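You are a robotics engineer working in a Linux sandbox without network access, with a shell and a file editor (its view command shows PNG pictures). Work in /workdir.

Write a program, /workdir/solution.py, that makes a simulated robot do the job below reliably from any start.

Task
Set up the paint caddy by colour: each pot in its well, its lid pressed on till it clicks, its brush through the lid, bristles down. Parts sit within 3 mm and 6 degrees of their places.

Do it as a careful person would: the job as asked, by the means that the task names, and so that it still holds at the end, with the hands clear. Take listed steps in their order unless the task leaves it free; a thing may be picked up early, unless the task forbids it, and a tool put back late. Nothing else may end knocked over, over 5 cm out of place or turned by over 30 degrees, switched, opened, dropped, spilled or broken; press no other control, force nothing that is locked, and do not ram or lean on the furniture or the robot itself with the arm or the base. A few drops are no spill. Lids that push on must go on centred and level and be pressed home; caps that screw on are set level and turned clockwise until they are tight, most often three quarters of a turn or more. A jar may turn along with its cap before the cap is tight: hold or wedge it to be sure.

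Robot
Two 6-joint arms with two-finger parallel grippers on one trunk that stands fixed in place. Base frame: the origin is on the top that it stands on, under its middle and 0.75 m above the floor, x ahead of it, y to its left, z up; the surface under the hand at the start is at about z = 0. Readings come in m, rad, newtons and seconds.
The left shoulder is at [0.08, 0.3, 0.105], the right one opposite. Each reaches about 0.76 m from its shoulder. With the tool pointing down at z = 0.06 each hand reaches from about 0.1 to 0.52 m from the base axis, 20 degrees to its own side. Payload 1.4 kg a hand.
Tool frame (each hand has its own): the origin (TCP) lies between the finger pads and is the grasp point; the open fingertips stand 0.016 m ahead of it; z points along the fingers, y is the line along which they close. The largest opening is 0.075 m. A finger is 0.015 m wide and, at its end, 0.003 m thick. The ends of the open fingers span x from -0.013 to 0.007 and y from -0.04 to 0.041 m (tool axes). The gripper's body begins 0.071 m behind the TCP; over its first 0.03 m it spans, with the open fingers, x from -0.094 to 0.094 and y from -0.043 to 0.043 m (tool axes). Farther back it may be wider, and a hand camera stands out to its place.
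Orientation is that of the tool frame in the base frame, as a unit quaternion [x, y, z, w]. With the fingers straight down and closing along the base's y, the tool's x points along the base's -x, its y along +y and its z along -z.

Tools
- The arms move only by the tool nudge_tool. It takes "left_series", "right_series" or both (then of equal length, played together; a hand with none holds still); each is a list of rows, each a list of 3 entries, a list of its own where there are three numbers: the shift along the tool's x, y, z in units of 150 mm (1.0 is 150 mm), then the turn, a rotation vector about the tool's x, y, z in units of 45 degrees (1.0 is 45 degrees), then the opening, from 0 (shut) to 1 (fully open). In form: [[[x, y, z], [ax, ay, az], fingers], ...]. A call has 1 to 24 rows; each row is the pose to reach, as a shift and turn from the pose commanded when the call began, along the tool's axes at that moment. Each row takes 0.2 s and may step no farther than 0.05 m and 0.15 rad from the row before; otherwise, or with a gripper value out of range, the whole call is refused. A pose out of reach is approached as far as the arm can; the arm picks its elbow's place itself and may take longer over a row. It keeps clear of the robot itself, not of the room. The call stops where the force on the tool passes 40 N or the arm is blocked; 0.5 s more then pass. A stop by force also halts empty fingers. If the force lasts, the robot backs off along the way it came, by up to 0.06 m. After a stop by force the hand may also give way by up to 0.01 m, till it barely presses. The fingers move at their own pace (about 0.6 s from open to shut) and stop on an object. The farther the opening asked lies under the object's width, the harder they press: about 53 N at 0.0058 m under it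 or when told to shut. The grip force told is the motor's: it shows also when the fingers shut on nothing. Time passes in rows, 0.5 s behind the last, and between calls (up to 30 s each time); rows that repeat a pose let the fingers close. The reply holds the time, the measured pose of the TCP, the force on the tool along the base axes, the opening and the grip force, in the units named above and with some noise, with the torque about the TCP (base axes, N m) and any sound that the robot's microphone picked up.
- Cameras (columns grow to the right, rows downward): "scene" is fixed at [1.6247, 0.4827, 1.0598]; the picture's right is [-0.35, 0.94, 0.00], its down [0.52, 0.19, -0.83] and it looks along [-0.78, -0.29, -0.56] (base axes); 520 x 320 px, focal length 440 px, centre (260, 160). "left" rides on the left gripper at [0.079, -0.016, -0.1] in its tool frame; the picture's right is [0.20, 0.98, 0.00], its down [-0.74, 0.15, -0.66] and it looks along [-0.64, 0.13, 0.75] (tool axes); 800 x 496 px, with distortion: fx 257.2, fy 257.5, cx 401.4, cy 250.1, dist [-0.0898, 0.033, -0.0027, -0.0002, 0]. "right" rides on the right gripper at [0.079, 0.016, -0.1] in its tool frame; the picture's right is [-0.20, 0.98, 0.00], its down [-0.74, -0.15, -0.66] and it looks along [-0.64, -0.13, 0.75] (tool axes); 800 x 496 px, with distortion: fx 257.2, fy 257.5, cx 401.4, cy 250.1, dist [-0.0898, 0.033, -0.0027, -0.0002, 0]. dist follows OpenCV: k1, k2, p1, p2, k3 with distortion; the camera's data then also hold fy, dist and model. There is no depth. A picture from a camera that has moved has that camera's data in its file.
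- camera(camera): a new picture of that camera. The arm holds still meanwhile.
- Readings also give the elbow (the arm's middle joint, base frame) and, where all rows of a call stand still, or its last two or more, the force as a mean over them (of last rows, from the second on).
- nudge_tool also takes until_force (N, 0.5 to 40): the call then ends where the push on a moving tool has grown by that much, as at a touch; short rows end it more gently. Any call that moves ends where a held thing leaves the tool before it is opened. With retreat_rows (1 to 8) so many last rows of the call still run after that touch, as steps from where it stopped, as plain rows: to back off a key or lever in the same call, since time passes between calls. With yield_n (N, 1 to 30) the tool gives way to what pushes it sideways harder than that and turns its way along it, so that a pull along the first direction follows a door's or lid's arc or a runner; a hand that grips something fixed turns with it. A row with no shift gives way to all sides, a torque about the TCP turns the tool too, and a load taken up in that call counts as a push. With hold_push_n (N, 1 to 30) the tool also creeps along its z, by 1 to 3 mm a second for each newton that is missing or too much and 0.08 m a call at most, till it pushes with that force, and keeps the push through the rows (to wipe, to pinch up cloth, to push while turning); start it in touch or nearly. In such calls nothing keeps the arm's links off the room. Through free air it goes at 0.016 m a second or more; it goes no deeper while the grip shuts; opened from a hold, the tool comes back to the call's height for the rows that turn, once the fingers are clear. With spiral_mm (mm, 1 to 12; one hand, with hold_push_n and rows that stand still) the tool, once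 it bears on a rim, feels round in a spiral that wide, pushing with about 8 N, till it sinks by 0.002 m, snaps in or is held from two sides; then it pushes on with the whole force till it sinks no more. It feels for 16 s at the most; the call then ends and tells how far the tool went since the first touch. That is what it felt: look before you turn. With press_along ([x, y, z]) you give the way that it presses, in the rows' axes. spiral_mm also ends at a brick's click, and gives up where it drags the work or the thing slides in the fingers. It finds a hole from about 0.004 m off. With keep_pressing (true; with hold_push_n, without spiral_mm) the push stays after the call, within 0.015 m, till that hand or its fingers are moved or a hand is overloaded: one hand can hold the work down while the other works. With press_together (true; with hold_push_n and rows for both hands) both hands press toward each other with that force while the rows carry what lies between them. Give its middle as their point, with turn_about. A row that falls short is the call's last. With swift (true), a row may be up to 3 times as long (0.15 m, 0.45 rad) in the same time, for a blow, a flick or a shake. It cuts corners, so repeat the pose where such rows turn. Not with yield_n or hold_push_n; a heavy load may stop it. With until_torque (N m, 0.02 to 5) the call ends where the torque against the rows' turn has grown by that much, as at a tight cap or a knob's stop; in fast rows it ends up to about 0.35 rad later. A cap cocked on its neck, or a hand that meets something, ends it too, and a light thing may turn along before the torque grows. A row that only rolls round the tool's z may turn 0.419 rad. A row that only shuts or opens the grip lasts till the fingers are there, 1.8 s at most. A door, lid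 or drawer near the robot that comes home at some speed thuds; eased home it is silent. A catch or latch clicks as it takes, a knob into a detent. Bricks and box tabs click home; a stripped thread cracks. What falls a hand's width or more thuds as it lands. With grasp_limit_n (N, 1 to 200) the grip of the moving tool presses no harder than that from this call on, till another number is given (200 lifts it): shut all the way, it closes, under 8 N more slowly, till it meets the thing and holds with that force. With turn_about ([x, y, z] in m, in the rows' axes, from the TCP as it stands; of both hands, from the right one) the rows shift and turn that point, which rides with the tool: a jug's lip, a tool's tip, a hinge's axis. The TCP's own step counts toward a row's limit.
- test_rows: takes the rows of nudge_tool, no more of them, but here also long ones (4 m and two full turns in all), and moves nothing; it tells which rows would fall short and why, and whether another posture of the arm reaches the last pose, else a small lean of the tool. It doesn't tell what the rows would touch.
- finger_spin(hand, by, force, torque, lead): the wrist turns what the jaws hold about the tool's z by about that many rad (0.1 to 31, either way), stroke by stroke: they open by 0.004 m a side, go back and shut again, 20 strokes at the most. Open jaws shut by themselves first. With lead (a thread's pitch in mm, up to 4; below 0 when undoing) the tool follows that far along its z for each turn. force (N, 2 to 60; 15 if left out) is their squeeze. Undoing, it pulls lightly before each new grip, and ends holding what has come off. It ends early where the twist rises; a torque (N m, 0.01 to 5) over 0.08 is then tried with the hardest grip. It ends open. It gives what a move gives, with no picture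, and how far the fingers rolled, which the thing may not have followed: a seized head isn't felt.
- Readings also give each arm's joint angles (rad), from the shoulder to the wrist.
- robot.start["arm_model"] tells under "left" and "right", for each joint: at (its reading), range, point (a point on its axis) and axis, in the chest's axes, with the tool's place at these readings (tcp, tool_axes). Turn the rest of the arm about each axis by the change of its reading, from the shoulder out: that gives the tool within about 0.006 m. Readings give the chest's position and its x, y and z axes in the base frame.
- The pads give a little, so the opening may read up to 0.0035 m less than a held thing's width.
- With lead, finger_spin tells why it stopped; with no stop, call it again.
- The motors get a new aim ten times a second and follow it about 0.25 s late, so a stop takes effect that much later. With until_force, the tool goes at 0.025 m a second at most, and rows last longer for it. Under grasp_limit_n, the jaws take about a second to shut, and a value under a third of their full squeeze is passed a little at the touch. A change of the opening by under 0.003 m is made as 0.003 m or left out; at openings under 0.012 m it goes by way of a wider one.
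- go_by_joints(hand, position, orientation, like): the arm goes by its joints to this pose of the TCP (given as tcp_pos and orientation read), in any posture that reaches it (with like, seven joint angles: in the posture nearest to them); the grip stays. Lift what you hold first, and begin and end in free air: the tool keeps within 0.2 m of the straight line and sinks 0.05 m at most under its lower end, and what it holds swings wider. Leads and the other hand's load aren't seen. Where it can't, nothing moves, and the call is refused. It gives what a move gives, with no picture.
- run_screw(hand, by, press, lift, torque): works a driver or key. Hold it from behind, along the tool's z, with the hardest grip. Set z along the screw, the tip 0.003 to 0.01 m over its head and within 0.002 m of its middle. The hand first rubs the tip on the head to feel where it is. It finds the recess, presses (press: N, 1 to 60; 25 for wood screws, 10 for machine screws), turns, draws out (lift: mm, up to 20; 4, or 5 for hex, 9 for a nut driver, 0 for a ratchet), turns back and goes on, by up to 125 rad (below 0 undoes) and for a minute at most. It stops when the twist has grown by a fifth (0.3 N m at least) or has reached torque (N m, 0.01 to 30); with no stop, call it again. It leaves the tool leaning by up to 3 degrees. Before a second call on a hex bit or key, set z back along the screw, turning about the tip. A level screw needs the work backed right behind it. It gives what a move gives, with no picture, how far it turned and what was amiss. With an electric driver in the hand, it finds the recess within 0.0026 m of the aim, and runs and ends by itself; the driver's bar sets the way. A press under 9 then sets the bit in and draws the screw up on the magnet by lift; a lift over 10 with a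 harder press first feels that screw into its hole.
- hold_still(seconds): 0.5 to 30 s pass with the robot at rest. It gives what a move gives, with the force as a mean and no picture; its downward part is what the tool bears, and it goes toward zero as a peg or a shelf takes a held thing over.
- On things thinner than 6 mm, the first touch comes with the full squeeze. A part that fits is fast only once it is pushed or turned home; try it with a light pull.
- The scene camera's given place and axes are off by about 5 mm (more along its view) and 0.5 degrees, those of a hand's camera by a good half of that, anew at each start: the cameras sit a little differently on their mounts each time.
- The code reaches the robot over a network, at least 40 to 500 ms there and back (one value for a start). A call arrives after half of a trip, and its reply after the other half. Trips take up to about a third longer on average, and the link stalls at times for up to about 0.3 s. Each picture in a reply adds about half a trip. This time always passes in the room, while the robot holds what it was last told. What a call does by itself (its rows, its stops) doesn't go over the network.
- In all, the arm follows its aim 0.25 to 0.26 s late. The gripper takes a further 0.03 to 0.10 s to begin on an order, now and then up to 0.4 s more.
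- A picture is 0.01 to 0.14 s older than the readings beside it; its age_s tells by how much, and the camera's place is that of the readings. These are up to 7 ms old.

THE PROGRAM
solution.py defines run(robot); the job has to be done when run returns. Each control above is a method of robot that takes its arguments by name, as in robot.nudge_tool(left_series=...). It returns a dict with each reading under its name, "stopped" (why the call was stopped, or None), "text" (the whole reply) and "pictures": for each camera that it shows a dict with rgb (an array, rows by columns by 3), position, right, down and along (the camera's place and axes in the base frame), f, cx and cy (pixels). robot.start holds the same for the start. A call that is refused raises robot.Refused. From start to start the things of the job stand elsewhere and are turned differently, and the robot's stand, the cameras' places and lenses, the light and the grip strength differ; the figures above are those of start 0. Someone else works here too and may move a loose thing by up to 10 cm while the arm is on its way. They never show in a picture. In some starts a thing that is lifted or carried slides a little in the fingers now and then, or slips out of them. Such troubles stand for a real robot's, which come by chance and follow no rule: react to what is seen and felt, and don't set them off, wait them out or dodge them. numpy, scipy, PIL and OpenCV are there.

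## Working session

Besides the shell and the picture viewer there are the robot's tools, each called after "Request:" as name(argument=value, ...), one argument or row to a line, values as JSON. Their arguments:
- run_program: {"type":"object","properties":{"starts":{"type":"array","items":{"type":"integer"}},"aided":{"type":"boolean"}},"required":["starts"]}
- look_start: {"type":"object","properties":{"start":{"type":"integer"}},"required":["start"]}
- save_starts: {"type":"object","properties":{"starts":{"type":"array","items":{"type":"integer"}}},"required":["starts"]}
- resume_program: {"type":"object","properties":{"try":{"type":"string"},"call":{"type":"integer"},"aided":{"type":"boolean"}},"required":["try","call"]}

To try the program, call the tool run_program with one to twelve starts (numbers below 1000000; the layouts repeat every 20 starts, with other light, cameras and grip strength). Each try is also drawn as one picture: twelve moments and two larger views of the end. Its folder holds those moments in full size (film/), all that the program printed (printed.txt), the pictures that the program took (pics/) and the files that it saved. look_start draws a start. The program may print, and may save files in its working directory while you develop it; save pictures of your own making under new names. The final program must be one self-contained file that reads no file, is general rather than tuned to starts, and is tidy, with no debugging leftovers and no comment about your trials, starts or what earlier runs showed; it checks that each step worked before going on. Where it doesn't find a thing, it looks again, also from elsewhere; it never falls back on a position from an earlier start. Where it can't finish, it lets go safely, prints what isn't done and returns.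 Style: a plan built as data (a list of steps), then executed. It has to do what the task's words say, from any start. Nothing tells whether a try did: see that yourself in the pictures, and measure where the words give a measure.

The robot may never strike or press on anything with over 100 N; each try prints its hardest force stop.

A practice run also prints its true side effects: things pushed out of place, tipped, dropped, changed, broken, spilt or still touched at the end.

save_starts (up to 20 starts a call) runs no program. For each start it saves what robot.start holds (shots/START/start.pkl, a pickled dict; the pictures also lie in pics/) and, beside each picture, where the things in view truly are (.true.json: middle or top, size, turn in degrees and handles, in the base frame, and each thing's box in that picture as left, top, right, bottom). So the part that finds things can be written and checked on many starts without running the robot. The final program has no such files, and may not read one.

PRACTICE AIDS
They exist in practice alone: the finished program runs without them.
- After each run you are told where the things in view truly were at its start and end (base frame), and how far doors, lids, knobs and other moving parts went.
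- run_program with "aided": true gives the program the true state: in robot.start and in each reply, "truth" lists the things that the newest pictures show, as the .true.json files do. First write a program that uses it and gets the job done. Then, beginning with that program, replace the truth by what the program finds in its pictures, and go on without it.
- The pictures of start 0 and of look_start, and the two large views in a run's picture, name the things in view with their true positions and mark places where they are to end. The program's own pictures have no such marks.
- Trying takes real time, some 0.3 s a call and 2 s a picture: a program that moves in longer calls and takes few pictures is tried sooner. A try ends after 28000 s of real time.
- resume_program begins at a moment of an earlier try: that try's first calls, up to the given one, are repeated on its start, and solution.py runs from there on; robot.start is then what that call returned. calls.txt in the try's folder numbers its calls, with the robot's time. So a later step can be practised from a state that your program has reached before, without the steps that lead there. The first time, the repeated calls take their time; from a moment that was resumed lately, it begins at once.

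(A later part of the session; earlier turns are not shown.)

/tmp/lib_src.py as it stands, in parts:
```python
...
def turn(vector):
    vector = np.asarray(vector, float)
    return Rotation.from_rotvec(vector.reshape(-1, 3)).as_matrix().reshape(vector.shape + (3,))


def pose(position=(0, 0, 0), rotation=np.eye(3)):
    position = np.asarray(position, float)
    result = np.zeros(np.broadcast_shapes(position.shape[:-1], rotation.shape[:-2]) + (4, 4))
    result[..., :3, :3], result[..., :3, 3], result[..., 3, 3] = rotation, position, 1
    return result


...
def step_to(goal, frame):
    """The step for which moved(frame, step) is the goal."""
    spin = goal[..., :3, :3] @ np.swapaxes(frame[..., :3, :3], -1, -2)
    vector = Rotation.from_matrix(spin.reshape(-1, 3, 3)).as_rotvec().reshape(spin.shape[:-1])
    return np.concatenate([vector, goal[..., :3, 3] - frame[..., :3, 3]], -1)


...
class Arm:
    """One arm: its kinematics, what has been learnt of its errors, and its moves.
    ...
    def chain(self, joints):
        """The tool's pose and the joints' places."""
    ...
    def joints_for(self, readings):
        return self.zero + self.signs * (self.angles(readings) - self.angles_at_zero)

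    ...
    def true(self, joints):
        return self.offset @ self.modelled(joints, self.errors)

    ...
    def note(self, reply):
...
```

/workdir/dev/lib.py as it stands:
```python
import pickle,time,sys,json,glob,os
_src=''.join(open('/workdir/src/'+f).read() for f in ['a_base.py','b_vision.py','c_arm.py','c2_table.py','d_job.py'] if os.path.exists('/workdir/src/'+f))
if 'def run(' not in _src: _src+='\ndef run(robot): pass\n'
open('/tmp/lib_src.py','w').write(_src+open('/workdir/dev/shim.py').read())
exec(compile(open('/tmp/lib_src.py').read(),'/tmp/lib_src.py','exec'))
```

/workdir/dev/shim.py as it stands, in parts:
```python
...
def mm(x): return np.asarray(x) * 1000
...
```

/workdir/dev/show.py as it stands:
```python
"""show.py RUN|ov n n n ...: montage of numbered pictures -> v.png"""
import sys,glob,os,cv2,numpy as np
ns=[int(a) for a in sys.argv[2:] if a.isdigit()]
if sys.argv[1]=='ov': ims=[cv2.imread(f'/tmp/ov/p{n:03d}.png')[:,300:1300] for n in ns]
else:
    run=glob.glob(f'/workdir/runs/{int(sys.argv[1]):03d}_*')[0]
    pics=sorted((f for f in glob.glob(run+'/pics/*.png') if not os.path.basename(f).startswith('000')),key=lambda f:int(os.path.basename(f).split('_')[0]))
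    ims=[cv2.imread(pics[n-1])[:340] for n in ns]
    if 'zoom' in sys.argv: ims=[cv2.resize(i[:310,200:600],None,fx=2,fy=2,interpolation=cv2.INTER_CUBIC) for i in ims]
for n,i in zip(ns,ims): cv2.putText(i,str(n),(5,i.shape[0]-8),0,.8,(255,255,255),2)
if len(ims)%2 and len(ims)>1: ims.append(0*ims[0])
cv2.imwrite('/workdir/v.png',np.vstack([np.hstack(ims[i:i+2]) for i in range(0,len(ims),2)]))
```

View /workdir/runs/005_start7/film.png

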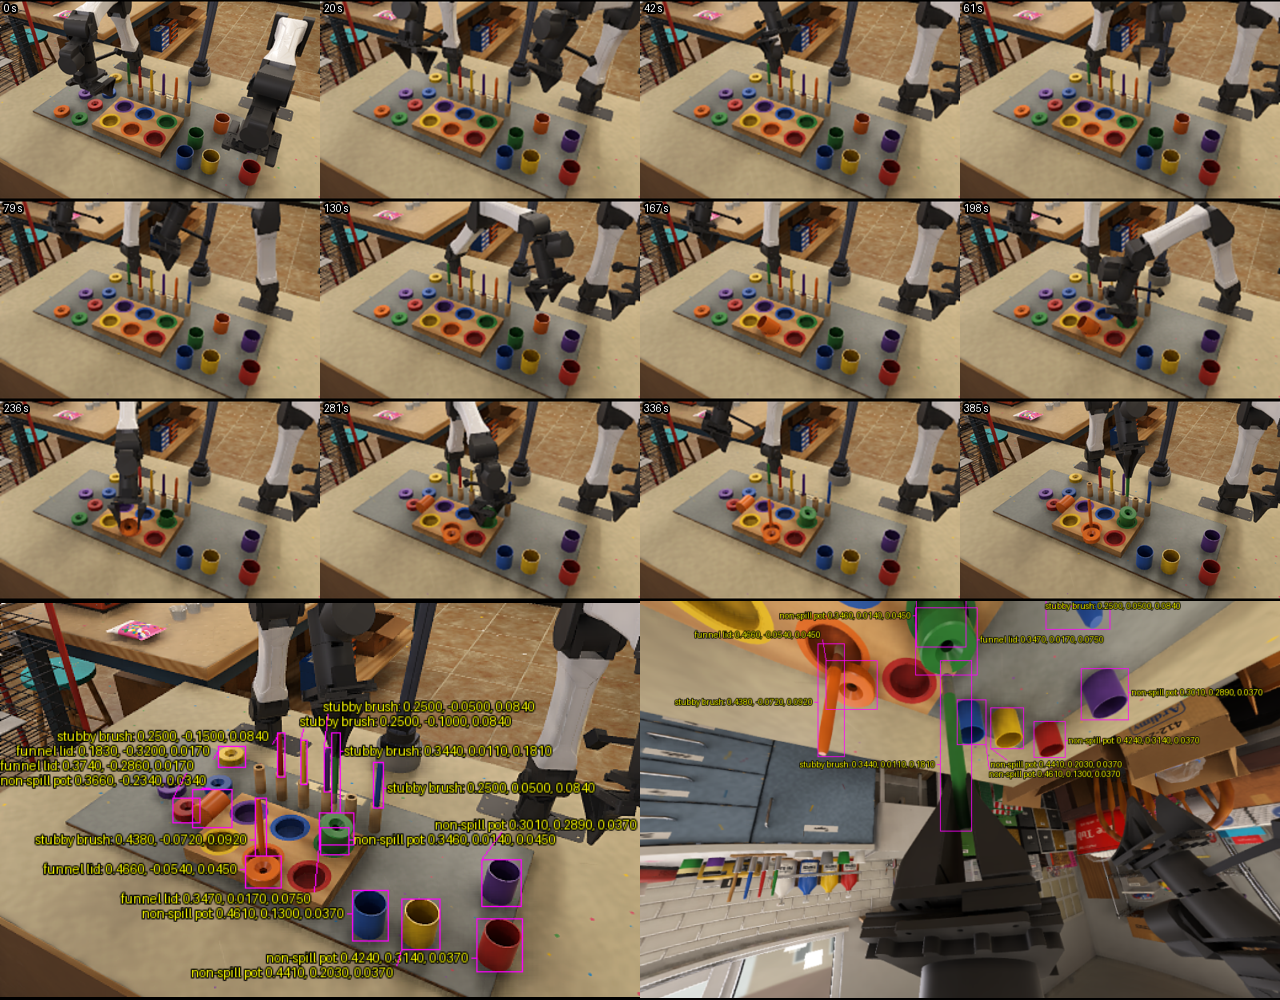

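```bash
cd /workdir; python3 dev/show.py 5 15 16 17 21 31 32 33 34 37 38; sed -n 1,200p runs/006_start7/solution.py | head -0; grep -n "def run" -A70 runs/006_start7/solution.py | sed -n 1,110p
```

```text
691:def run(robot):
692-    arms=[Arm(robot,n) for n in ('left','right')]
693-    for a in arms: a.slide(pose((*a.here[:2,3],0.21),pointing(0.,np.radians(26))),pace=.02)
694-    a=arms[1]
695-    def show(tag,goal):
696-        e=step_to(a.here,goal); qc=a.joints_for(a.command)
697-        print(tag,'pos',mm(e[3:]),'rot',mm(e[:3]),'dq',mm(a.joints-qc).round(),'F',a.force,'t',_STATE['t'])
698-    for xy,yaw,tilt in (((.43,-.06),35,28),((.35,-.1),55,25),((.42,-.25),10,25)):
699-      goal=pose((*xy,0.19),pointing(np.radians(yaw),np.radians(tilt)))
700-      for mode in ('plain','still','dither'):
701-        a.follow([a.joints,a.solve(pose((.36,-.33,.21),pointing(0.,np.radians(26))))[0],a.solve(raised(goal,.045))[0]])
702-        show('hover',raised(goal,.045))
703-        a.slide(raised(goal,.018)); show('low',raised(goal,.018))
704-        for h in (.015,.012,.009,.006,.003,0.):
705-            miss=goal[:3,3]-a.here[:3,3]; miss[2]=-.003
706-            c=moved(a.command,np.r_[0,0,0,miss])
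707-            if mode=='dither': a.play([moved(c,np.r_[0,0,0,r*np.cos(k*2.4),r*np.sin(k*2.4),0]) for k,r in enumerate((.004,.003,.002,.001,0))],still=0)
708-            else: a.play([c],still=0 if mode=='plain' else 2)
709-            show(mode,raised(goal,h))
710-        a.shift(np.r_[0,0,0,0,0,-.007],still=0); show('final',raised(goal,-.007))
711-        a.play([a.command],still=1); show('rest',raised(goal,-.007))
712-        a.shift(np.r_[0,0,0,0,0,.03],still=0)
713-Fit=type('F',(),{})
714-
715-
716-# ---- dev shim
717-import pickle as _pickle, time as _time, traceback as _tb
718-np.set_printoptions(precision=1, suppress=True, linewidth=200)
719-_LOG = []
720-_STATE = {'t': 0, 'n': 0, 'pics': 0}
721-def dbg(*a):
722-    if len(a) == 1 and (a[0] is None or isinstance(a[0], list)): return
723-    print(f"[{_STATE['n']} p{_STATE['pics']} {_STATE['t']:.0f}s]", *a)
724-def mm(x): return np.asarray(x) * 1000
725-def desc(T): return f"{mm(T[:3,3])} ax{np.degrees(T[:2,2])}"
726-class _Logged:
727-    def __init__(self, robot):
728-        self._r = robot; self.start = robot.start; self.Refused = robot.Refused
729-    def __getattr__(self, name):
730-        def call(**kw):
731-            r = getattr(self._r, name)(**kw)
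732-            _STATE['n'] += 1; _STATE['t'] = r.get('time') or _STATE['t']
733-            if name == 'camera': _STATE['pics'] += 1
734-            slim = dict(r); slim['pictures'] = {c: {k: v for k, v in p.items() if k != 'rgb'} for c, p in r.get('pictures', {}).items()}
735-            _LOG.append((name, kw, slim))
736-            extra = [l for l in r['text'].splitlines() if not any(l.startswith(p) for p in ('time', 'left_', 'right_', 'chest', 'taken', 'left joints', 'right joints'))]
737-            if extra or r['stopped']: dbg('REPLY', name, r['stopped'], extra)
738-            return r
739-        return call
740-_run = run
741:def run(robot):
742-    t = _time.time(); c = _time.process_time()
743-    try:
744-        _run(_Logged(robot))
745-    except Exception:
746-        _tb.print_exc(); print(_tb.format_exc())
747-    finally:
748-        if getattr(robot, 'replay', False) is not True:
749-            _pickle.dump((robot.start, _LOG), open('log.pkl', 'wb'))
750-        print('real', round(_time.time() - t), 'cpu', round(_time.process_time() - c))
751-Fit.__repr__ = lambda f: f"<{f.matched} s{f.support:.2f} c{f.coverage:.2f}>"
752-
753-_KEPT = []
754-KEEP_DIR = '.'
755-def draw(view, scale=1):
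756-    im = cv2.resize(np.clip(view.image, 0, 255).astype(np.uint8)[..., ::-1], None, fx=scale, fy=scale, interpolation=cv2.INTER_CUBIC).copy()
757-    for here, m, t in getattr(view, 'drawn', []):
758-        for p, a, b in zip(here, m, t):
759-            cv2.circle(im, tuple(np.rint((p + .5) * scale - .5).astype(int).tolist()), 0 if scale < 2 else 1, (255, 255, 255) if a else (255, 0, 255) if b else (255, 255, 0), -1)
760-    return im
761-def keep(view):
762-    if KEEP_DIR != '.': cv2.imwrite(f"{KEEP_DIR}/p{view.number:03d}.png", draw(view, 2)[:700])
763-_vinit = View.__init__
764-def _vi(self, *a):
765-    _vinit(self, *a); self.number = _STATE['pics']
766-View.__init__ = _vi
```

View /workdir/v.png

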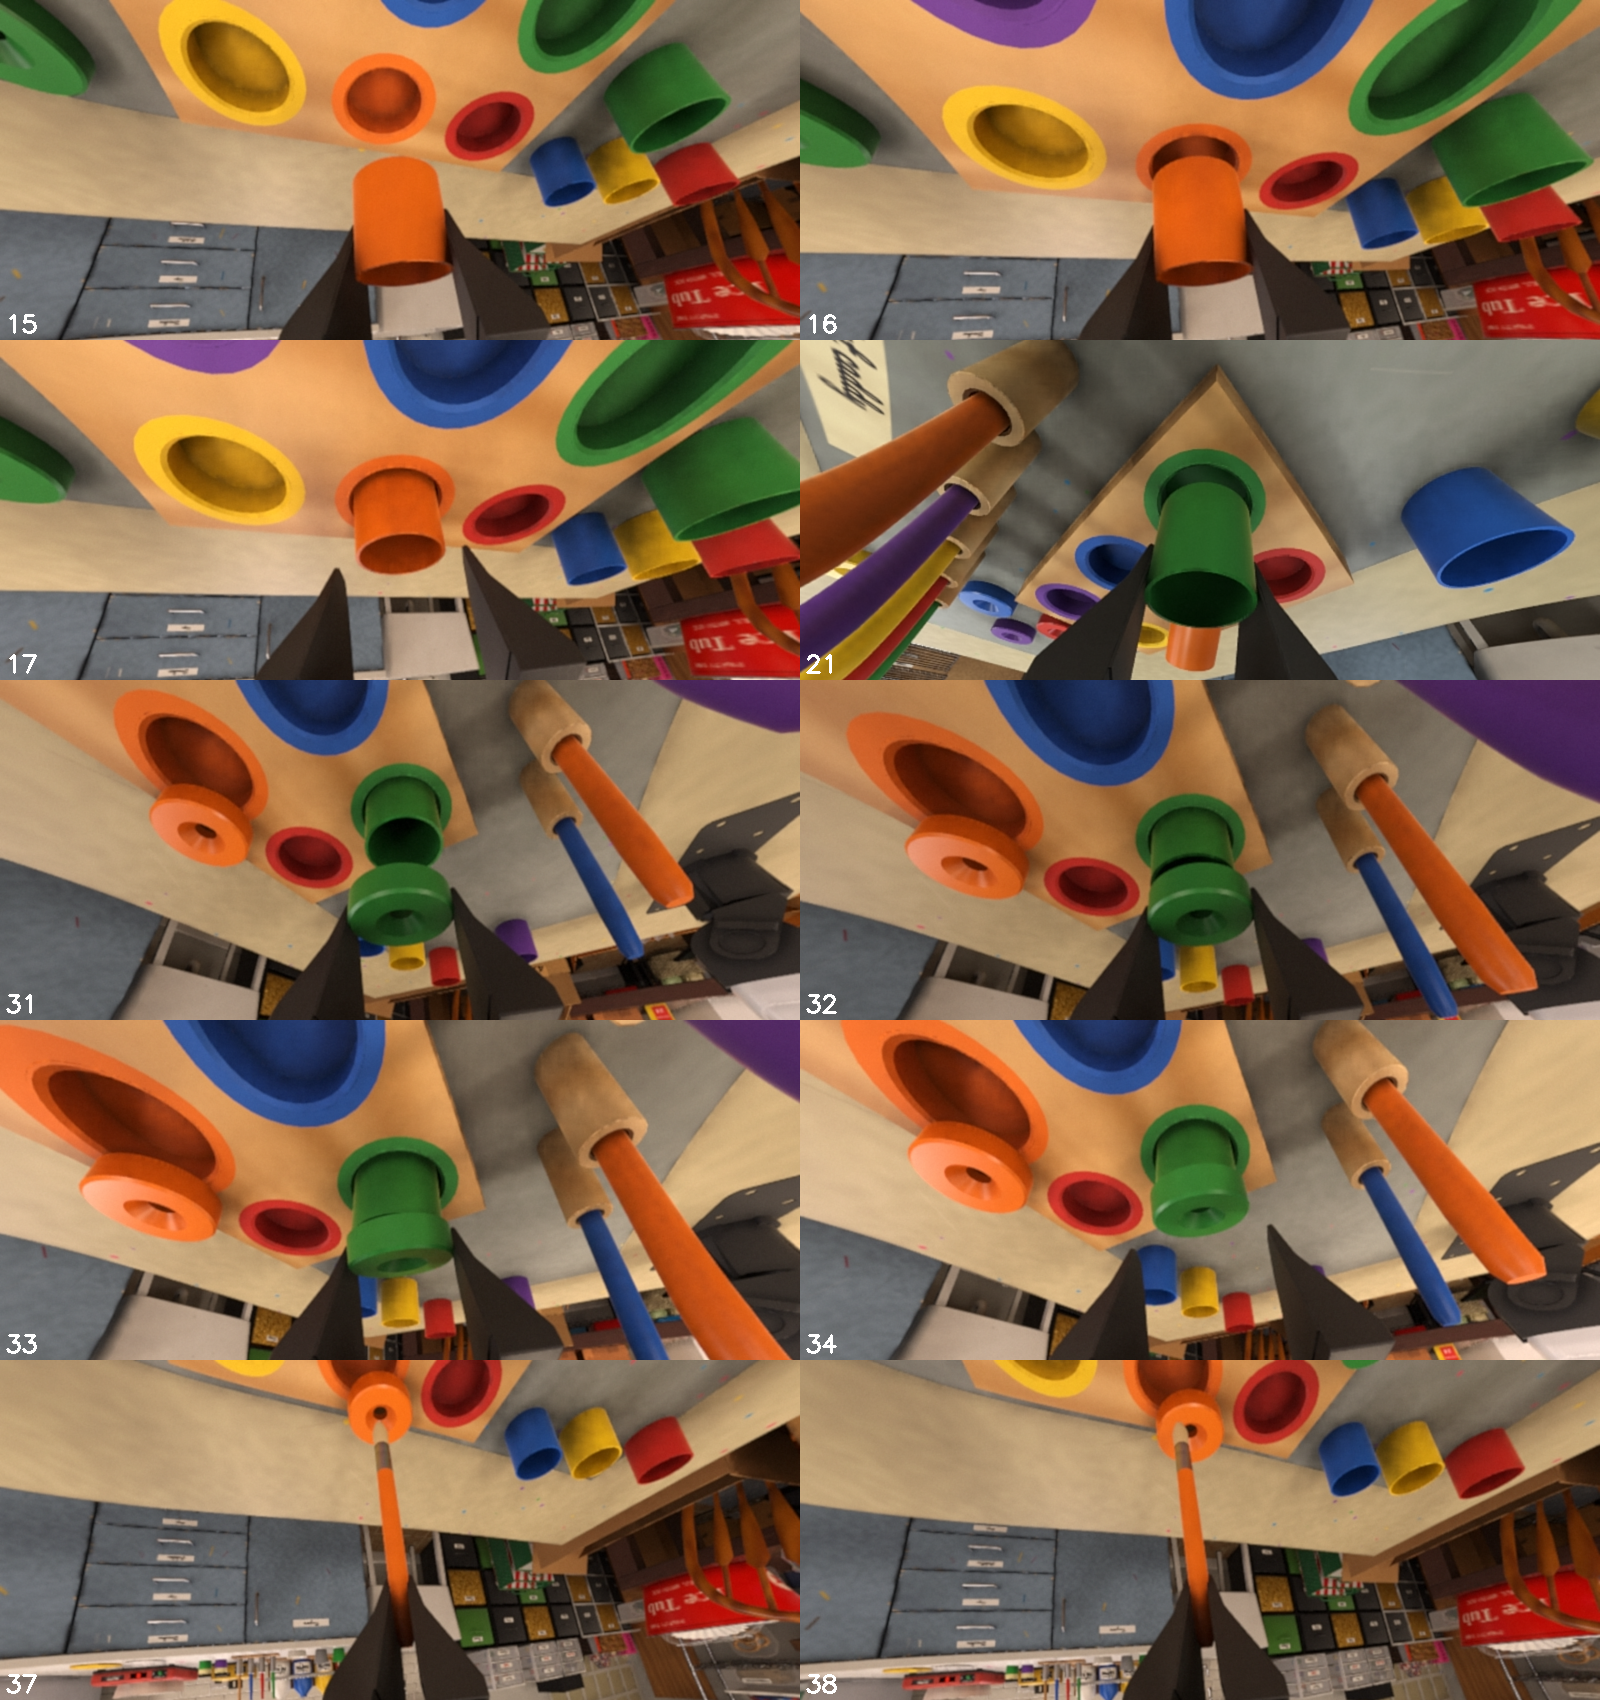

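```bash
cd /workdir; head -42 runs/006_start7/printed.txt | cut -c1-170; python3 - <<'E'
import json,glob
d=json.load(open(glob.glob('/workdir/shots/0/pics/*scene*.true.json')[0]))
print(type(d), len(d)); 
for x in (d if isinstance(d,list) else d.get('things',d))[:40]: print(str(x)[:260])
E
```

```text
hover pos [-2.5 -0.9  2.3] rot [ 7.6 -5.   4.1] dq [ -0. -24.  30. -15.  -5.  -2.] F [-2.  -0.8 -1.4] t 10.3
low pos [ 2.6  2.1 -8.3] rot [-10.2  24.    4.1] dq [ -2.  15.  -3.   5. -12.  -5.] F [2.4 2.1 2.3] t 11.7
plain pos [ 0.2  0.5 -9.4] rot [-13.8  29.    4.1] dq [ -1.  24. -12.  12. -11.  -4.] F [2.6 2.3 2.4] t 12.6
plain pos [ 0.3  0.2 -8.1] rot [-12.9  27.7   1.5] dq [ -1.  26. -21.  17. -10.  -2.] F [3.1 0.8 1.9] t 13.5
plain pos [-0.5  0.  -7.9] rot [-13.2  27.1   3.9] dq [  0.  24. -18.  16. -10.  -4.] F [4.5 2.4 2.6] t 14.5
plain pos [-0.7 -0.2 -8. ] rot [-12.9  27.7   1.5] dq [  1.  21. -13.  14.  -9.  -1.] F [2.5 1.7 1.9] t 15.4
plain pos [ 0.3 -0.2 -7.9] rot [-12.9  27.7   1.5] dq [ -0.  22. -15.  15. -10.  -2.] F [3.1 0.4 0.4] t 16.4
plain pos [-0.2  0.  -7.7] rot [-15.3  29.    1.2] dq [  1.  24. -20.  20.  -8.  -1.] F [2.9 1.3 0.4] t 17.3
final pos [ 0.1 -1.4 -6.5] rot [-12.9  27.7   1.5] dq [ -3.  20. -18.  20. -11.  -4.] F [1.8 1.3 1.2] t 18.3
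rest pos [-0.1 -1.1 -6.5] rot [-12.9  27.7   1.5] dq [ -2.  20. -18.  20. -10.  -3.] F [1.2 1.  2. ] t 19.4
hover pos [-1.1  0.4  2.6] rot [10.  -6.2  4.4] dq [ -0. -14.  15. -11.  -7.  -2.] F [-2.4 -1.9 -2.2] t 28.0
low pos [-0.   0.7 -8.4] rot [-12.2  25.4   1.9] dq [ -0.  10.   5.   3. -11.  -2.] F [3.3 1.3 2.8] t 29.4
still pos [ 0.1 -0.1 -8.7] rot [-15.3  29.    1.2] dq [ -0.  16.  -5.  11. -10.  -2.] F [2.7 0.8 1.5] t 30.7
still pos [ 0.2  1.1 -7.3] rot [-12.9  27.7   1.5] dq [  1.  20. -15.  15. -10.  -0.] F [3.4 2.2 2.7] t 32.0
still pos [-0.3 -0.5 -8.5] rot [-15.3  29.    1.2] dq [ 1. 18. -8. 12. -9. -0.] F [1.8 1.8 1.2] t 33.4
still pos [ 0.6  0.4 -7.3] rot [-13.9  29.4   3.5] dq [  0.  23. -21.  19. -12.  -2.] F [1.8 2.3 1.1] t 34.7
still pos [ 0.3  0.  -7.3] rot [-15.3  29.    1.2] dq [  1.  25. -23.  20.  -9.  -1.] F [1.3 1.2 1.5] t 36.1
still pos [-0.8 -0.9 -7.6] rot [-15.3  29.    1.2] dq [ -0.  19. -13.  16.  -9.  -1.] F [2.8 0.7 1. ] t 37.4
final pos [-0.8 -1.1 -7.3] rot [-14.7  27.2   1. ] dq [ -0.  16. -10.  14.  -9.  -2.] F [2.5 1.1 1.4] t 38.3
rest pos [-0.8 -1.2 -7.3] rot [-14.7  27.2   1. ] dq [ -0.  16. -10.  14.  -9.  -2.] F [2.6 1.4 1.5] t 39.5
hover pos [0.1 0.3 1.1] rot [ 7.  -3.1  4.3] dq [-2. -6.  7. -7. -6. -3.] F [-2.3 -2.4 -2.6] t 48.1
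low pos [ 0.2  0.1 -8.4] rot [-11.5  21.6   3.5] dq [ -3.  12.   8.  -2. -10.  -7.] F [2.2 1.1 1.1] t 49.4
dither pos [-1.1  0.  -7.5] rot [-11.6  23.6   1.8] dq [ -2.  11.   4.   4. -10.  -3.] F [1.1 0.6 0.1] t 51.2
dither pos [ 0.5  0.1 -6.6] rot [-10.   20.   -0.3] dq [-2. 11.  3.  2. -8. -2.] F [0.8 0.4 0.9] t 52.9
dither pos [-0.  -0.2 -6.3] rot [-13.   23.2  -0.5] dq [-2. 16. -8. 12. -8. -2.] F [0.8 0.2 0.8] t 54.7
dither pos [ 0.3  0.7 -6.7] rot [-10.   20.   -0.3] dq [-1. 13. -1.  3. -8. -1.] F [ 0.6 -0.6 -0.2] t 56.4
dither pos [-0.3 -0.7 -6.7] rot [-10.5  21.9  -0.2] dq [-2. 13. -1.  5. -9. -2.] F [ 1.8  1.8 -0.1] t 58.2
dither pos [-0.4  0.1 -6.6] rot [-10.5  21.9  -0.2] dq [-1. 12.  1.  5. -9. -2.] F [0.8 0.1 0. ] t 60.0
final pos [ 0.8  0.2 -6. ] rot [-10.   20.   -0.3] dq [-3. 16. -7.  7. -9. -3.] F [4.6 2.7 3.1] t 60.9
rest pos [-0.   1.  -6.3] rot [-11.   21.7   1.7] dq [-0. 17. -8.  9. -9. -2.] F [2.2 1.6 0.6] t 62.1
hover pos [ 2.2 -1.9  0.6] rot [  1.3  -9.4 -14. ] dq [ -5.  -6.   6. -10.   7.   6.] F [-1.6 -1.2 -2.6] t 70.7
low pos [ 0.4  0.7 -5. ] rot [-11.2  21.6   1. ] dq [-5. 16. -3.  2.  5.  6.] F [1.7 0.3 0.5] t 72.1
plain pos [-0.2  0.1 -3.8] rot [-14.2  22.2   2.5] dq [ -4.  19. -13.  10.   7.   6.] F [2.7 1.1 1.2] t 73.0
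plain pos [-0.2  0.2 -4.7] rot [-13.2  25.4   0.5] dq [ -4.  20. -10.   9.   5.   8.] F [0.7 2.  0.5] t 74.0
plain pos [ 0.3  1.1 -3.1] rot [-11.6  21.4   2.7] dq [ -2.  21. -17.  10.   6.   8.] F [1.1 1.1 1.4] t 74.9
plain pos [-0.2 -0.2 -3.6] rot [-14.2  22.2   2.5] dq [ -1.  21. -16.  11.   8.   8.] F [1.8 0.5 2. ] t 75.9
plain pos [-1.3 -0.5 -3.8] rot [-14.2  22.2   2.5] dq [ 0. 16. -9.  9.  8.  9.] F [1.6 1.3 0.4] t 76.8
plain pos [ 0.4  0.1 -2.5] rot [-10.7  19.7   2.5] dq [ -1.  14. -12.   9.   6.   9.] F [0.7 0.8 0.8] t 77.7
final pos [ 0.2 -0.  -4.3] rot [-16.2  26.1   2. ] dq [ -0.  20. -13.  13.   8.   9.] F [1.9 0.7 0.8] t 78.7
rest pos [ 0.2 -0.  -4.4] rot [-16.2  26.1   2. ] dq [ -0.  20. -12.  12.   8.   9.] F [1.9 0.5 1. ] t 79.8
hover pos [ 1.  -0.4 -0.7] rot [ -2.7  -7.  -12.2] dq [  2.  -5.  10. -11.  11.  10.] F [-1.5 -0.5 -1. ] t 88.4
low pos [-0.1 -0.  -2.7] rot [-14.8  20.2  -0.7] dq [  3.  18. -11.  12.  13.  11.] F [0.9 0.9 1.6] t 89.7
<class 'dict'> 2
{'name': 'non-spill pot', 'centre': [0.386, 0.325, 0.037], 'size': [0.05, 0.05, 0.056], 'yaw': -76.0, 'tilt': 0, 'foot_top_z': [0.009, 0.065], 'box': [332, 198, 348, 219]}
{'name': 'stubby brush', 'centre': [0.25, -0.1, 0.084], 'size': [0.011, 0.011, 0.15], 'yaw': 0.0, 'tilt': 0, 'foot_top_z': [0.009, 0.159], 'box': [243, 139, 246, 159]}
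{'name': 'non-spill pot', 'centre': [0.199, 0.204, 0.037], 'size': [0.05, 0.05, 0.056], 'yaw': -172.0, 'tilt': 0, 'foot_top_z': [0.009, 0.065], 'box': [313, 164, 323, 179]}
{'name': 'stubby brush', 'centre': [0.25, 0.05, 0.084], 'size': [0.011, 0.011, 0.15], 'yaw': 0.0, 'tilt': 0, 'foot_top_z': [0.009, 0.159], 'box': [278, 146, 281, 166]}
{'name': 'non-spill pot', 'centre': [0.483, 0.292, 0.037], 'size': [0.05, 0.05, 0.056], 'yaw': -147.0, 'tilt': 0, 'foot_top_z': [0.009, 0.065], 'box': [316, 212, 332, 234]}
{'name': 'stubby brush', 'centre': [0.25, -0.05, 0.084], 'size': [0.011, 0.011, 0.15], 'yaw': 0.0, 'tilt': 0, 'foot_top_z': [0.009, 0.159], 'box': [254, 141, 257, 161]}
{'name': 'non-spill pot', 'centre': [0.357, 0.168, 0.037], 'size': [0.05, 0.05, 0.056], 'yaw': 119.0, 'tilt': 0, 'foot_top_z': [0.009, 0.065], 'box': [293, 184, 307, 204]}
{'name': 'stubby brush', 'centre': [0.25, -0.15, 0.084], 'size': [0.011, 0.011, 0.15], 'yaw': 0.0, 'tilt': 0, 'foot_top_z': [0.009, 0.159], 'box': [231, 136, 234, 156]}
{'name': 'non-spill pot', 'centre': [0.481, 0.172, 0.037], 'size': [0.05, 0.05, 0.056], 'yaw': 15.0, 'tilt': 0, 'foot_top_z': [0.009, 0.065], 'box': [284, 204, 299, 225]}
{'name': 'stubby brush', 'centre': [0.25, 0.1, 0.084], 'size': [0.011, 0.011, 0.15], 'yaw': 0.0, 'tilt': 0, 'foot_top_z': [0.009, 0.159], 'box': [290, 148, 294, 169]}
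{'name': 'non-spill pot', 'centre': [0.309, 0.364, 0.037], 'size': [0.05, 0.05, 0.056], 'yaw': 2.0, 'tilt': 0, 'foot_top_z': [0.009, 0.065], 'box': [347, 188, 363, 208]}
{'name': 'stubby brush', 'centre': [0.25, 0.0, 0.084], 'size': [0.011, 0.011, 0.15], 'yaw': 0.0, 'tilt': 0, 'foot_top_z': [0.009, 0.159], 'box': [266, 143, 269, 164]}
{'name': 'funnel lid', 'centre': [0.373, -0.23, 0.017], 'size': [0.057, 0.057, 0.016], 'yaw': 0.0, 'tilt': 0, 'foot_top_z': [0.009, 0.026], 'box': [195, 172, 210, 184]}
{'name': 'funnel lid', 'centre': [0.466, -0.361, 0.017], 'size': [0.057, 0.057, 0.016], 'yaw': 45.0, 'tilt': 0, 'foot_top_z': [0.009, 0.026], 'box': [154, 178, 170, 190]}
{'name': 'funnel lid', 'centre': [0.208, -0.299, 0.017], 'size': [0.057, 0.057, 0.016], 'yaw': 116.0, 'tilt': 0, 'foot_top_z': [0.009, 0.026], 'box': [199, 149, 213, 159]}
{'name': 'funnel lid', 'centre': [0.461, -0.23, 0.017], 'size': [0.057, 0.057, 0.016], 'yaw': 0.0, 'tilt': 0, 'foot_top_z': [0.009, 0.026], 'box': [185, 185, 200, 197]}
```

```bash
cd /workdir; cat > dev/stiff.py <<'E'
exec(open('/workdir/dev/lib.py').read())
np.set_printoptions(precision=2)
for run in ['006_start2','006_start4','006_start7']:
    start,log=pickle.load(open(f'runs/{run}/log.pkl','rb'))
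    class R: pass
    r=R(); r.start=start
    a=Arm(r,'right'); rows=[]
    for name,kw,rep in log:
        if name=='nudge_tool' and 'right_series' in kw:
            s=kw['right_series'][-1]
            a.command=a.command@pose(np.array(s[0])*.15,turn(np.array(s[1])*np.pi/4))
        elif name=='go_by_joints' and kw['hand']=='right':
            a.command=pose(kw['position'],Rotation.from_quat(kw['orientation']).as_matrix()); synced=True
        else: continue
        a.note(rep)
        J=step_to(a.chain(a.joints+1e-5*np.eye(6))[0],a.chain(a.joints)[0])/1e-5
        tau=J@np.r_[rep['right_torque'],rep['right_ft_force']]
        rows.append(np.r_[a.joints_for(a.command)-a.joints,tau])
    rows=np.array(rows)[3:]
    for j in range(6):
        k,c=np.polyfit(rows[:,j],rows[:,6+j],1); res=rows[:,6+j]-k*rows[:,j]-c
        print(run,j,'K %.1f c %.2f res %.2f  dq range'%(k,c,res.std()),mm(np.percentile(rows[:,j],[2,98])).round())
print(log[20][2]['text'])
E
python3 dev/stiff.py
```

```text
006_start2 0 K -20.1 c 0.00 res 0.18  dq range [-4.  8.]
006_start2 1 K 19.4 c 0.05 res 0.22  dq range [-21.  15.]
006_start2 2 K -55.0 c -0.14 res 0.48  dq range [-15.  15.]
006_start2 3 K 40.0 c 0.07 res 0.32  dq range [-22.  15.]
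006_start2 4 K -1.1 c 0.01 res 0.09  dq range [-16.  11.]
006_start2 5 K -1.9 c -0.00 res 0.04  dq range [-15.   9.]
006_start4 0 K -7.6 c -0.04 res 0.21  dq range [-4.  6.]
006_start4 1 K 22.2 c 0.15 res 0.30  dq range [-25.  17.]
006_start4 2 K -42.5 c -0.10 res 0.58  dq range [-27.  24.]
006_start4 3 K 43.9 c -0.00 res 0.38  dq range [-20.  18.]
006_start4 4 K -1.3 c 0.01 res 0.09  dq range [-10.   8.]
006_start4 5 K -1.7 c -0.01 res 0.04  dq range [-11.   9.]
006_start7 0 K 0.3 c -0.03 res 0.21  dq range [-3.  7.]
006_start7 1 K 19.6 c 0.11 res 0.26  dq range [-24.  18.]
006_start7 2 K -42.7 c -0.14 res 0.49  dq range [-24.  21.]
006_start7 3 K 40.3 c -0.02 res 0.34  dq range [-20.  21.]
006_start7 4 K -1.5 c 0.01 res 0.09  dq range [-12.  13.]
006_start7 5 K -1.7 c -0.01 res 0.04  dq range [-11.   9.]
time: 34.7
left_tcp_pos: [0.3977, 0.2947, 0.2089]
left_orientation: [0.0, 0.976, -0.004, 0.218]
left_ft_force: [0.8, -0.2, 0.2]
left_mean force: [1.03, -0.1, 0.7]
left_torque: [-0.01, 0.03, 0.03]
left_finger_gap: 0.075
left_grasp_force: 0.0
left_joint angles: [0.012, 0.056, 0.0, 1.447, 1.199, 1.567, 0.012]
left_elbow: [0.095, 0.3, 0.369]
right_tcp_pos: [0.4306, -0.0596, 0.1887]
right_orientation: [-0.294, 0.929, 0.071, 0.215]
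right_ft_force: [1.8, 2.3, 1.1]
right_mean force: [2.8, 1.47, 1.85]
right_torque: [-0.01, 0.05, 0.05]
right_finger_gap: 0.075
right_grasp_force: 0.0
right_joint angles: [0.571, 0.457, 0.0, 1.026, 1.203, 1.548, -0.035]
right_elbow: [0.1751, -0.226, 0.342]
right joints allow a turn about the tool's z of: [2.094, -2.094]
chest position: [0.0, 0.0001, 0.1052]
chest axes: [[1.0, 0.0, 0.0], [0.0, 1.0, 0.0], [0.0, 0.0, 1.0]]
```

```bash
cd /workdir; for r in 003 004; do ls runs/${r}_start7; cat runs/${r}_start7/printed.txt | cut -c1-200 | tail -40; done; tail -60 runs/004_start7/solution.py
```

```text
calls.txt
film
film.png
log.pkl
pics
printed.txt
solution.py
['stopped', 'text', 'time', 'left_tcp_pos', 'left_orientation', 'left_ft_force', 'left_torque', 'left_finger_gap', 'left_grasp_force', 'left_joint angles', 'left_elbow', 'left hand out of reach, appro
cam left ['left'] None 3.01
taken
['stopped', 'text', 'taken', 'truth', 'pictures']
right [ 0.38 -0.25  0.22] err [  4.1  11.7 -34. ] [0.7 3.6 0.1] [-0.2, 0.4, -1.0] None [] t 3.0 1.44
cam right ['right'] None 2.03
left [0.36 0.15 0.24] err [  2.1   2.7 -23.1] [0.7 2.7 0.8] [0.0, 0.5, -0.5] None [] t 5.2 2.18
cam left ['left'] None 2.77
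left [0.38 0.02 0.23] err [  0.7   2.6 -17.3] [-0.   1.1  0.9] [-3.3, 3.7, -4.0] None [] t 7.2 1.99
cam left ['left'] None 2.43
left [0.42 0.   0.18] err [  6.6  -7.1 -12.7] [-1.5 -0.7  0.3] [-2.2, 0.6, -0.1] None [] t 8.9 1.6
cam left ['left'] None 2.19
left [0.42 0.   0.14] err [  5.9  -3.8 -14.5] [-1.2 -0.4  0.5] [-2.2, 1.4, -0.6] None [] t 10.6 1.5
cam left ['left'] None 2.83
left [ 0.42 -0.02  0.1 ] err [  0.5   3.8 -24.5] [ 0.6  1.9 -0.1] [4.5, -2.4, 0.6] None [] t 12.1 1.35
cam left ['left'] None 1.93
left [0.4 0.1 0.2] err [  4.   -3.1 -23.5] [-0.4  2.  -0.7] [3.2, -2.7, 3.2] None [] t 14.3 2.28
cam left ['left'] None 2.07
left [0.4  0.2  0.16] err [ -0.1  -4.1 -17.2] [-0.9  0.5 -0.5] [-4.1, 0.2, -2.4] None [] t 17.0 2.53
cam left ['left'] None 2.29
left [0.4  0.2  0.16] err [  0.1  -4.  -17.2] [-0.6  0.9 59.5] [-2.7, 0.1, -1.3] None [] t 18.3 1.32
cam left ['left'] None 1.96
left [0.4  0.2  0.16] err [ -0.9  -1.1 -21.8] [ 0.6  1.9 59.6] [1.5, -1.5, 1.2] None [] t 22.4 3.89
cam left ['left'] None 4.13
left [0.35 0.3  0.22] err [-12.5 -97.7 -46.9] [-3.7  4.5 76.9] [2.0, 0.5, 1.9] None [] t 24.3 1.8
cam left ['left'] None 2.9
cam scene ['scene'] None 1.17
right [ 0.38 -0.12  0.23] err [ -0.1   2.3 -27.9] [-0.2  3.  -0.7] [-3.4, -1.3, -1.7] None [] t 26.7 2.03
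cam right ['right'] None 2.37
right [ 0.42 -0.08  0.18] err [ -3.    0.5 -30.3] [-0.3  3.2 -0.8] [-3.8, -2.1, -3.2] None [] t 28.8 2.45
cam right ['right'] None 2.77
right [ 0.42 -0.08  0.12] err [ -3.7   9.  -24.5] [ 1.4  2.1 -0.6] [-0.3, -0.5, 1.2] None [] t 30.7 1.96
cam right ['right'] None 3.01
right [ 0.42 -0.15  0.12] err [ -5.7  12.6 -39.2] [ 0.8  3.2 -0.2] [3.6, 2.3, 0.3] None [] t 32.2 1.49
cam right ['right'] None 2.36
right [ 0.42 -0.25  0.12] err [ -3.7  10.3 -36.5] [0.6 4.  0.7] [3.6, 0.7, 0.5] None [] t 35.7 3.63
cam right ['right'] None 2.33
right [ 0.42 -0.28  0.07] err [ -5.1  11.6 -31.3] [ 0.7  3.4 -0.2] [1.8, -0.1, 0.7] None [] t 37.2 1.53
cam right ['right'] None 1.95
cam scene ['scene'] None 1.06
calls.txt
film
film.png
log.pkl
pics
printed.txt
solution.py
move left [0.42  0.3   0.157] e [-0.1 -0.8  0.5] dq [ 5 -5  5 -5  7  7] [-1.9, -1.0, -1.1] [0.01, -0.02, 0.09] None [] 15.8 
move left [0.42  0.302 0.157] e [-0.1 -0.7  0.6] dq [ 3 -5  5 -5  9  7] [-1.2, -0.6, -0.9] [0.03, -0.01, 0.02] None [] 17.1 
move left [0.42  0.3   0.157] e [-0.2  0.3  0.4] dq [ 2 -5  5 -5  7  3] [-1.6, 0.3, -1.6] [0.04, 0.0, 0.04] None [] 18.5 
move left [0.42  0.298 0.157] e [-0.1  1.5  0.7] dq [-1 -5  5 -5  6 -2] [-1.8, 0.7, -2.1] [0.01, -0.03, 0.0] None [] 19.8 
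move left [0.42  0.294 0.157] e [-0.1  1.6  0.7] dq [-3 -3  3 -4  3 -6] [-1.0, 0.1, -0.2] [0.04, -0.02, 0.03] None [] 21.1 
move left [0.42  0.286 0.157] e [-0.3  0.2  0.6] dq [-1 -4  4 -4 -1 -7] [-1.3, -0.7, -0.9] [0.0, -0.06, 0.02] None [] 22.5 
move left [0.42  0.278 0.157] e [-0.5  1.   0.7] dq [-5 -6  7 -5 -7 -8] [-1.8, 0.4, -0.7] [-0.02, 0.01, -0.02] None [] 23.8 
move left [0.44  0.278 0.157] e [-2.2 -0.7 -0.1] dq [  0 -16  23 -13  -6  -5] [-2.4, -0.1, -0.7] [0.0, -0.04, 0.0] None [] 25.1 
move left [0.442 0.278 0.157] e [-1.3 -0.6  1. ] dq [  0 -12  14  -9  -6  -5] [-1.9, 0.4, -0.5] [-0.04, 0.01, -0.04] None [] 26.5 
move left [0.44  0.278 0.157] e [ 0.7 -0.4  1.1] dq [ 0 -4  2 -5 -6 -5] [-0.6, 0.1, 0.4] [-0.05, -0.03, -0.02] None [] 27.9 
move left [0.438 0.278 0.157] e [ 2.6 -0.2  1.2] dq [ -2   5 -10  -2  -6  -5] [0.4, 0.3, 0.9] [-0.01, 0.0, -0.01] None [] 29.2 
move left [0.434 0.278 0.157] e [ 2.1 -0.4 -3.4] dq [ -1  18 -13   4  -6  -6] [2.6, 0.0, 1.2] [0.0, -0.01, -0.02] None [] 30.5 
move left [0.426 0.278 0.157] e [ 0.8  0.4 -1.7] dq [ -2  19 -20  18  -6  -7] [1.4, -0.1, 2.4] [-0.01, 0.05, -0.02] None [] 31.9 
move left [0.418 0.278 0.157] e [ 0.   0.3 -1.5] dq [ -3  17 -18  17  -7  -7] [1.8, 0.4, 1.8] [-0.02, 0.0, 0.01] None [] 33.2 
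hold left [0.418 0.278 0.157] e [-0.1  0.2 -1.6] dq [ -3  15 -16  17  -7  -7] [2.1, 0.2, 0.5] [0.0, 0.01, -0.01] None [] 34.9 
hold left [0.418 0.278 0.157] e [-0.2  0.2 -1.6] dq [ -3  15 -16  17  -7  -7] [1.7, -1.0, 0.9] [0.0, 0.06, -0.03] None [] 36.7 
move left [0.44 0.1  0.15] e [2.  1.3 3.2] dq [ -5 -25  30 -27  -3  -5] [-3.3, 2.0, -0.5] [-0.09, -0.07, 0.01] None [] 39.0 
move right [ 0.42 -0.2   0.2 ] e [-0.9 -2.7 -4. ] dq [-3  8 -2 12 12  5] [1.6, 0.0, 0.5] [-0.04, -0.01, -0.03] None [] 41.7 
move right [ 0.42 -0.04  0.2 ] e [-2.7 -3.7 -1.1] dq [ -2 -15  19   0   7  -3] [-0.2, -0.7, 0.0] [0.0, 0.03, 0.02] None [] 43.9 
move left [0.44 0.1  0.15] e [ 4.2  0.3 -7.3] dq [ -8 -17  65 -25  37 237] [2.4, -1.1, 0.6] [-0.03, -0.03, -0.01] None ['left hand out of reach, approached as far as the arm can'] 46.9 UNREACH
move left [0.44 0.1  0.15] e [ 4.1  0.3 -7.3] dq [ -8 -17  65 -25  37 234] [1.7, -1.6, 0.6] [-0.01, -0.05, -0.03] None [] 49.6 UNREACH
move left [0.44 0.1  0.15] e [ 4.   0.1 -7.2] dq [ -7 -17  65 -25  37 234] [1.9, -0.9, 0.4] [0.02, -0.03, 0.0] None [] 52.1 UNREACH
move left [0.42 0.2  0.15] e [-24.6 -10.5  -5. ] dq [ 43 -76 121 -33  58 255] [1.7, -1.0, 0.8] [-0.01, 0.06, -0.03] None [] 55.5 
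move right [ 0.42 -0.2   0.2 ] e [ 2.2  2.5 -2.7] dq [ -1  15  -8   1 -15 -12] [0.5, -0.1, -0.2] [0.02, -0.02, 0.03] None [] 57.6 
move left [0.36 0.25 0.15] e [-32.9 -24.6  -3.8] dq [104 -93 106   5  76 314] [2.8, -1.3, 0.2] [-0.01, 0.02, -0.08] None [] 59.8 
move left [0.36 0.25 0.05] e [-32.7 -21.8   1.4] dq [  93 -119  118   -6   76  316] [-0.1, 0.3, 1.4] [-0.01, 0.01, 0.0] None [] 61.5 
move left [0.36  0.25  0.045] e [-33.1 -21.7   0.4] dq [  93 -114  118   -5   76  316] [-0.1, 0.2, 0.0] [-0.02, 0.04, 0.02] None [] 63.4 
move left [0.36 0.25 0.04] e [-31.7 -22.4   1.8] dq [  95 -111  111   -3   76  318] [-0.1, 0.3, 0.7] [0.0, 0.03, 0.0] None [] 65.0 
move left [0.36  0.25  0.035] e [-32.4 -21.7   1.9] dq [  93 -115  112   -1   76  318] [0.8, 0.3, 1.1] [-0.04, 0.02, -0.03] None [] 66.5 
move left [0.36 0.25 0.03] e [-31.6 -22.6   2.7] dq [  95 -112  108    0   76  318] [0.2, -0.6, 0.9] [0.0, 0.03, -0.03] None [] 68.0 
move left [0.36 0.25 0.02] e [-32.2 -22.3   7.4] dq [  95 -121  100   18   76  318] [0.6, 0.2, 8.5] [0.03, 0.1, 0.02] None [] 69.5 
move left [0.36 0.25 0.01] e [-32.4 -22.8  16.7] dq [  95 -137   76   55   76  318] [-1.8, 1.3, 16.2] [0.02, 0.17, -0.01] None [] 71.5 
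move left [0.36 0.25 0.  ] e [-32.3 -22.5  26.2] dq [  95 -159   60   89   76  318] [-2.8, 1.7, 24.2] [0.02, 0.27, 0.02] None [] 73.3 
move left [ 0.36  0.25 -0.01] e [-33.3 -22.3  32.9] dq [  95 -176   49  119   76  318] [-4.7, 2.0, 28.8] [0.06, 0.27, -0.03] None [] 75.3 
move left [0.36 0.25 0.  ] e [-32.3 -22.7  26. ] dq [  95 -166   68   81   76  318] [-5.1, 1.9, 23.5] [0.03, 0.21, 0.02] None [] 77.2 
move left [0.36 0.25 0.01] e [-32.2 -22.3  16.5] dq [  95 -149   90   42   76  318] [-3.5, 1.3, 15.9] [0.03, 0.13, 0.0] None [] 78.7 
move left [0.36 0.25 0.02] e [-31.9 -21.6   7.2] dq [  92 -132  112    4   76  318] [-3.8, 0.9, 8.1] [0.0, -0.01, 0.03] None [] 80.2 
move left [0.36 0.25 0.03] e [-34.2 -21.1  -1.8] dq [  93 -117  133  -21   76  318] [-2.1, -0.1, 0.0] [-0.02, 0.02, -0.02] None [] 81.8 
move left [0.36 0.25 0.04] e [-35.2 -21.5  -6.5] dq [  93 -104  137  -26   76  318] [-0.8, 0.6, -0.5] [-0.03, 0.02, -0.02] None [] 83.3 
move left [0.36 0.25 0.07] e [-34.7 -20.6  -8.2] dq [ 90 -97 132 -19  76 316] [0.8, 0.5, -1.0] [0.0, -0.01, -0.02] None [] 84.9 
            d*=min(1,0.4/np.abs(d).max())
            q=np.clip(q+d,s.rng[:,0],s.rng[:,1])
        return q,np.linalg.norm(e)
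DOWN=np.diag([-1.,1,-1])
def ori(yaw,tilt,side=0):
    return rot([0,0,yaw])@rot([0,-tilt,0])@rot([side,0,0])@DOWN
import time
LOG=[]
def run(robot):
    st=robot.start
    ch={h:Chain(st['arm_model'][h]) for h in ('left','right')}
    cmd={}
    def O(y,t,s=0): return ori(*np.radians([y,t,s]))
    def report(tag,h,r):
        p,R=cmd[h]
        q=np.array(r[h+'_joint angles'])[Chain.J]
        qc,e=ch[h].ik(p,R,q)
        extra=[k for k in r if 'reach' in k or 'sound' in k]
        print(tag,h,p.round(3),'e',np.round((np.array(r[h+'_tcp_pos'])-p)*1000,1),'dq',np.round((q-qc)*1000).astype(int),r[h+'_ft_force'],r[h+'_torque'],r['stopped'],extra,r['time'],'UNREACH' if e>1e-3 else '')
        LOG.append((tag,h,p,R,r))
    def goj(h,p,R):
        r=robot.go_by_joints(hand=h,position=list(p),orientation=list(Rot.from_matrix(R).as_quat()))
        cmd[h]=(np.array(p),R); report('goj',h,r); return r
    def move(h,p,R=None,g=1.0,step=0.035,still=2,**kw):
        p0,R0=cmd[h]; p=np.array(p); R=R0 if R is None else R
        d=R0.T@(p-p0); w=Rot.from_matrix(R0.T@R).as_rotvec()
        n=int(max(1,np.ceil(np.linalg.norm(d)/step),np.ceil(np.linalg.norm(w)/0.12)))
        rows=[[list(d*k/n/0.15),list(w*k/n/(np.pi/4)),g] for k in range(1,n+1)]
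        rows+=[rows[-1]]*still
        r=robot.nudge_tool(**{h+'_series':rows},**kw)
        cmd[h]=(p,R); report('move',h,r); return r
    def rel(h,d,**kw): return move(h,cmd[h][0]+np.array(d)/1000,**kw)
    def cam(c):
        r=robot.camera(camera=c); LOG.append(('cam',c,None,None,r)); return r
    def hold(h):
        r=robot.hold_still(seconds=1.0); report('hold',h,r); return r
    r=goj('left',[0.42,0.28,0.15],O(0,15)); print(r['text'])
    r=hold('left'); print(r['text'])
    goj('right',[0.42,-0.28,0.15],O(0,15))
    h='left'
    for d in [(0,0,-20),(0,0,-5),(0,0,2),(0,0,2),(0,0,4),(0,0,8),(0,0,8),(0,0,8),(0,20,0),(0,2,0),(0,-2,0),(0,-2,0),(0,-4,0),(0,-8,0),(0,-8,0),(20,0,0),(2,0,0),(-2,0,0),(-2,0,0),(-4,0,0),(-8,0,0),(-8,0,0)]:
        rel(h,d)
    hold(h); hold(h)
    # side views
    move('left',[0.44,0.10,0.15],O(-20,10)); 
    move('right',[0.42,-0.2,0.2],O(45,35))
    move('right',[0.42,-0.04,0.2],O(60,45)); cam('right'); cam('left')
    move('left',[0.44,0.10,0.15],O(-80,10)); cam('right'); cam('left')
    move('left',[0.44,0.10,0.15],O(-80,10),g=0.0); cam('right'); cam('left')
    move('left',[0.44,0.10,0.15],O(-80,10),g=0.5); cam('left')
    move('left',[0.42,0.2,0.15],O(-20,15),g=0.0)
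    move('right',[0.42,-0.2,0.2],O(30,35),g=0.0); cam('right')
    # press on the mat
    move('left',[0.36,0.25,0.15],O(-10,15),g=0.0)
    move('left',[0.36,0.25,0.05],g=0.0); cam('left')
    for d in [-5,-5,-5,-5,-10,-10,-10,-10,10,10,10,10,10,30]:
        r=rel('left',(0,0,d),g=0.0,still=3)
        if r['stopped']: print(r['text']); break
        if d<-5: cam('left')
    pickle.dump((robot.start,LOG),open('log.pkl','wb'))
```

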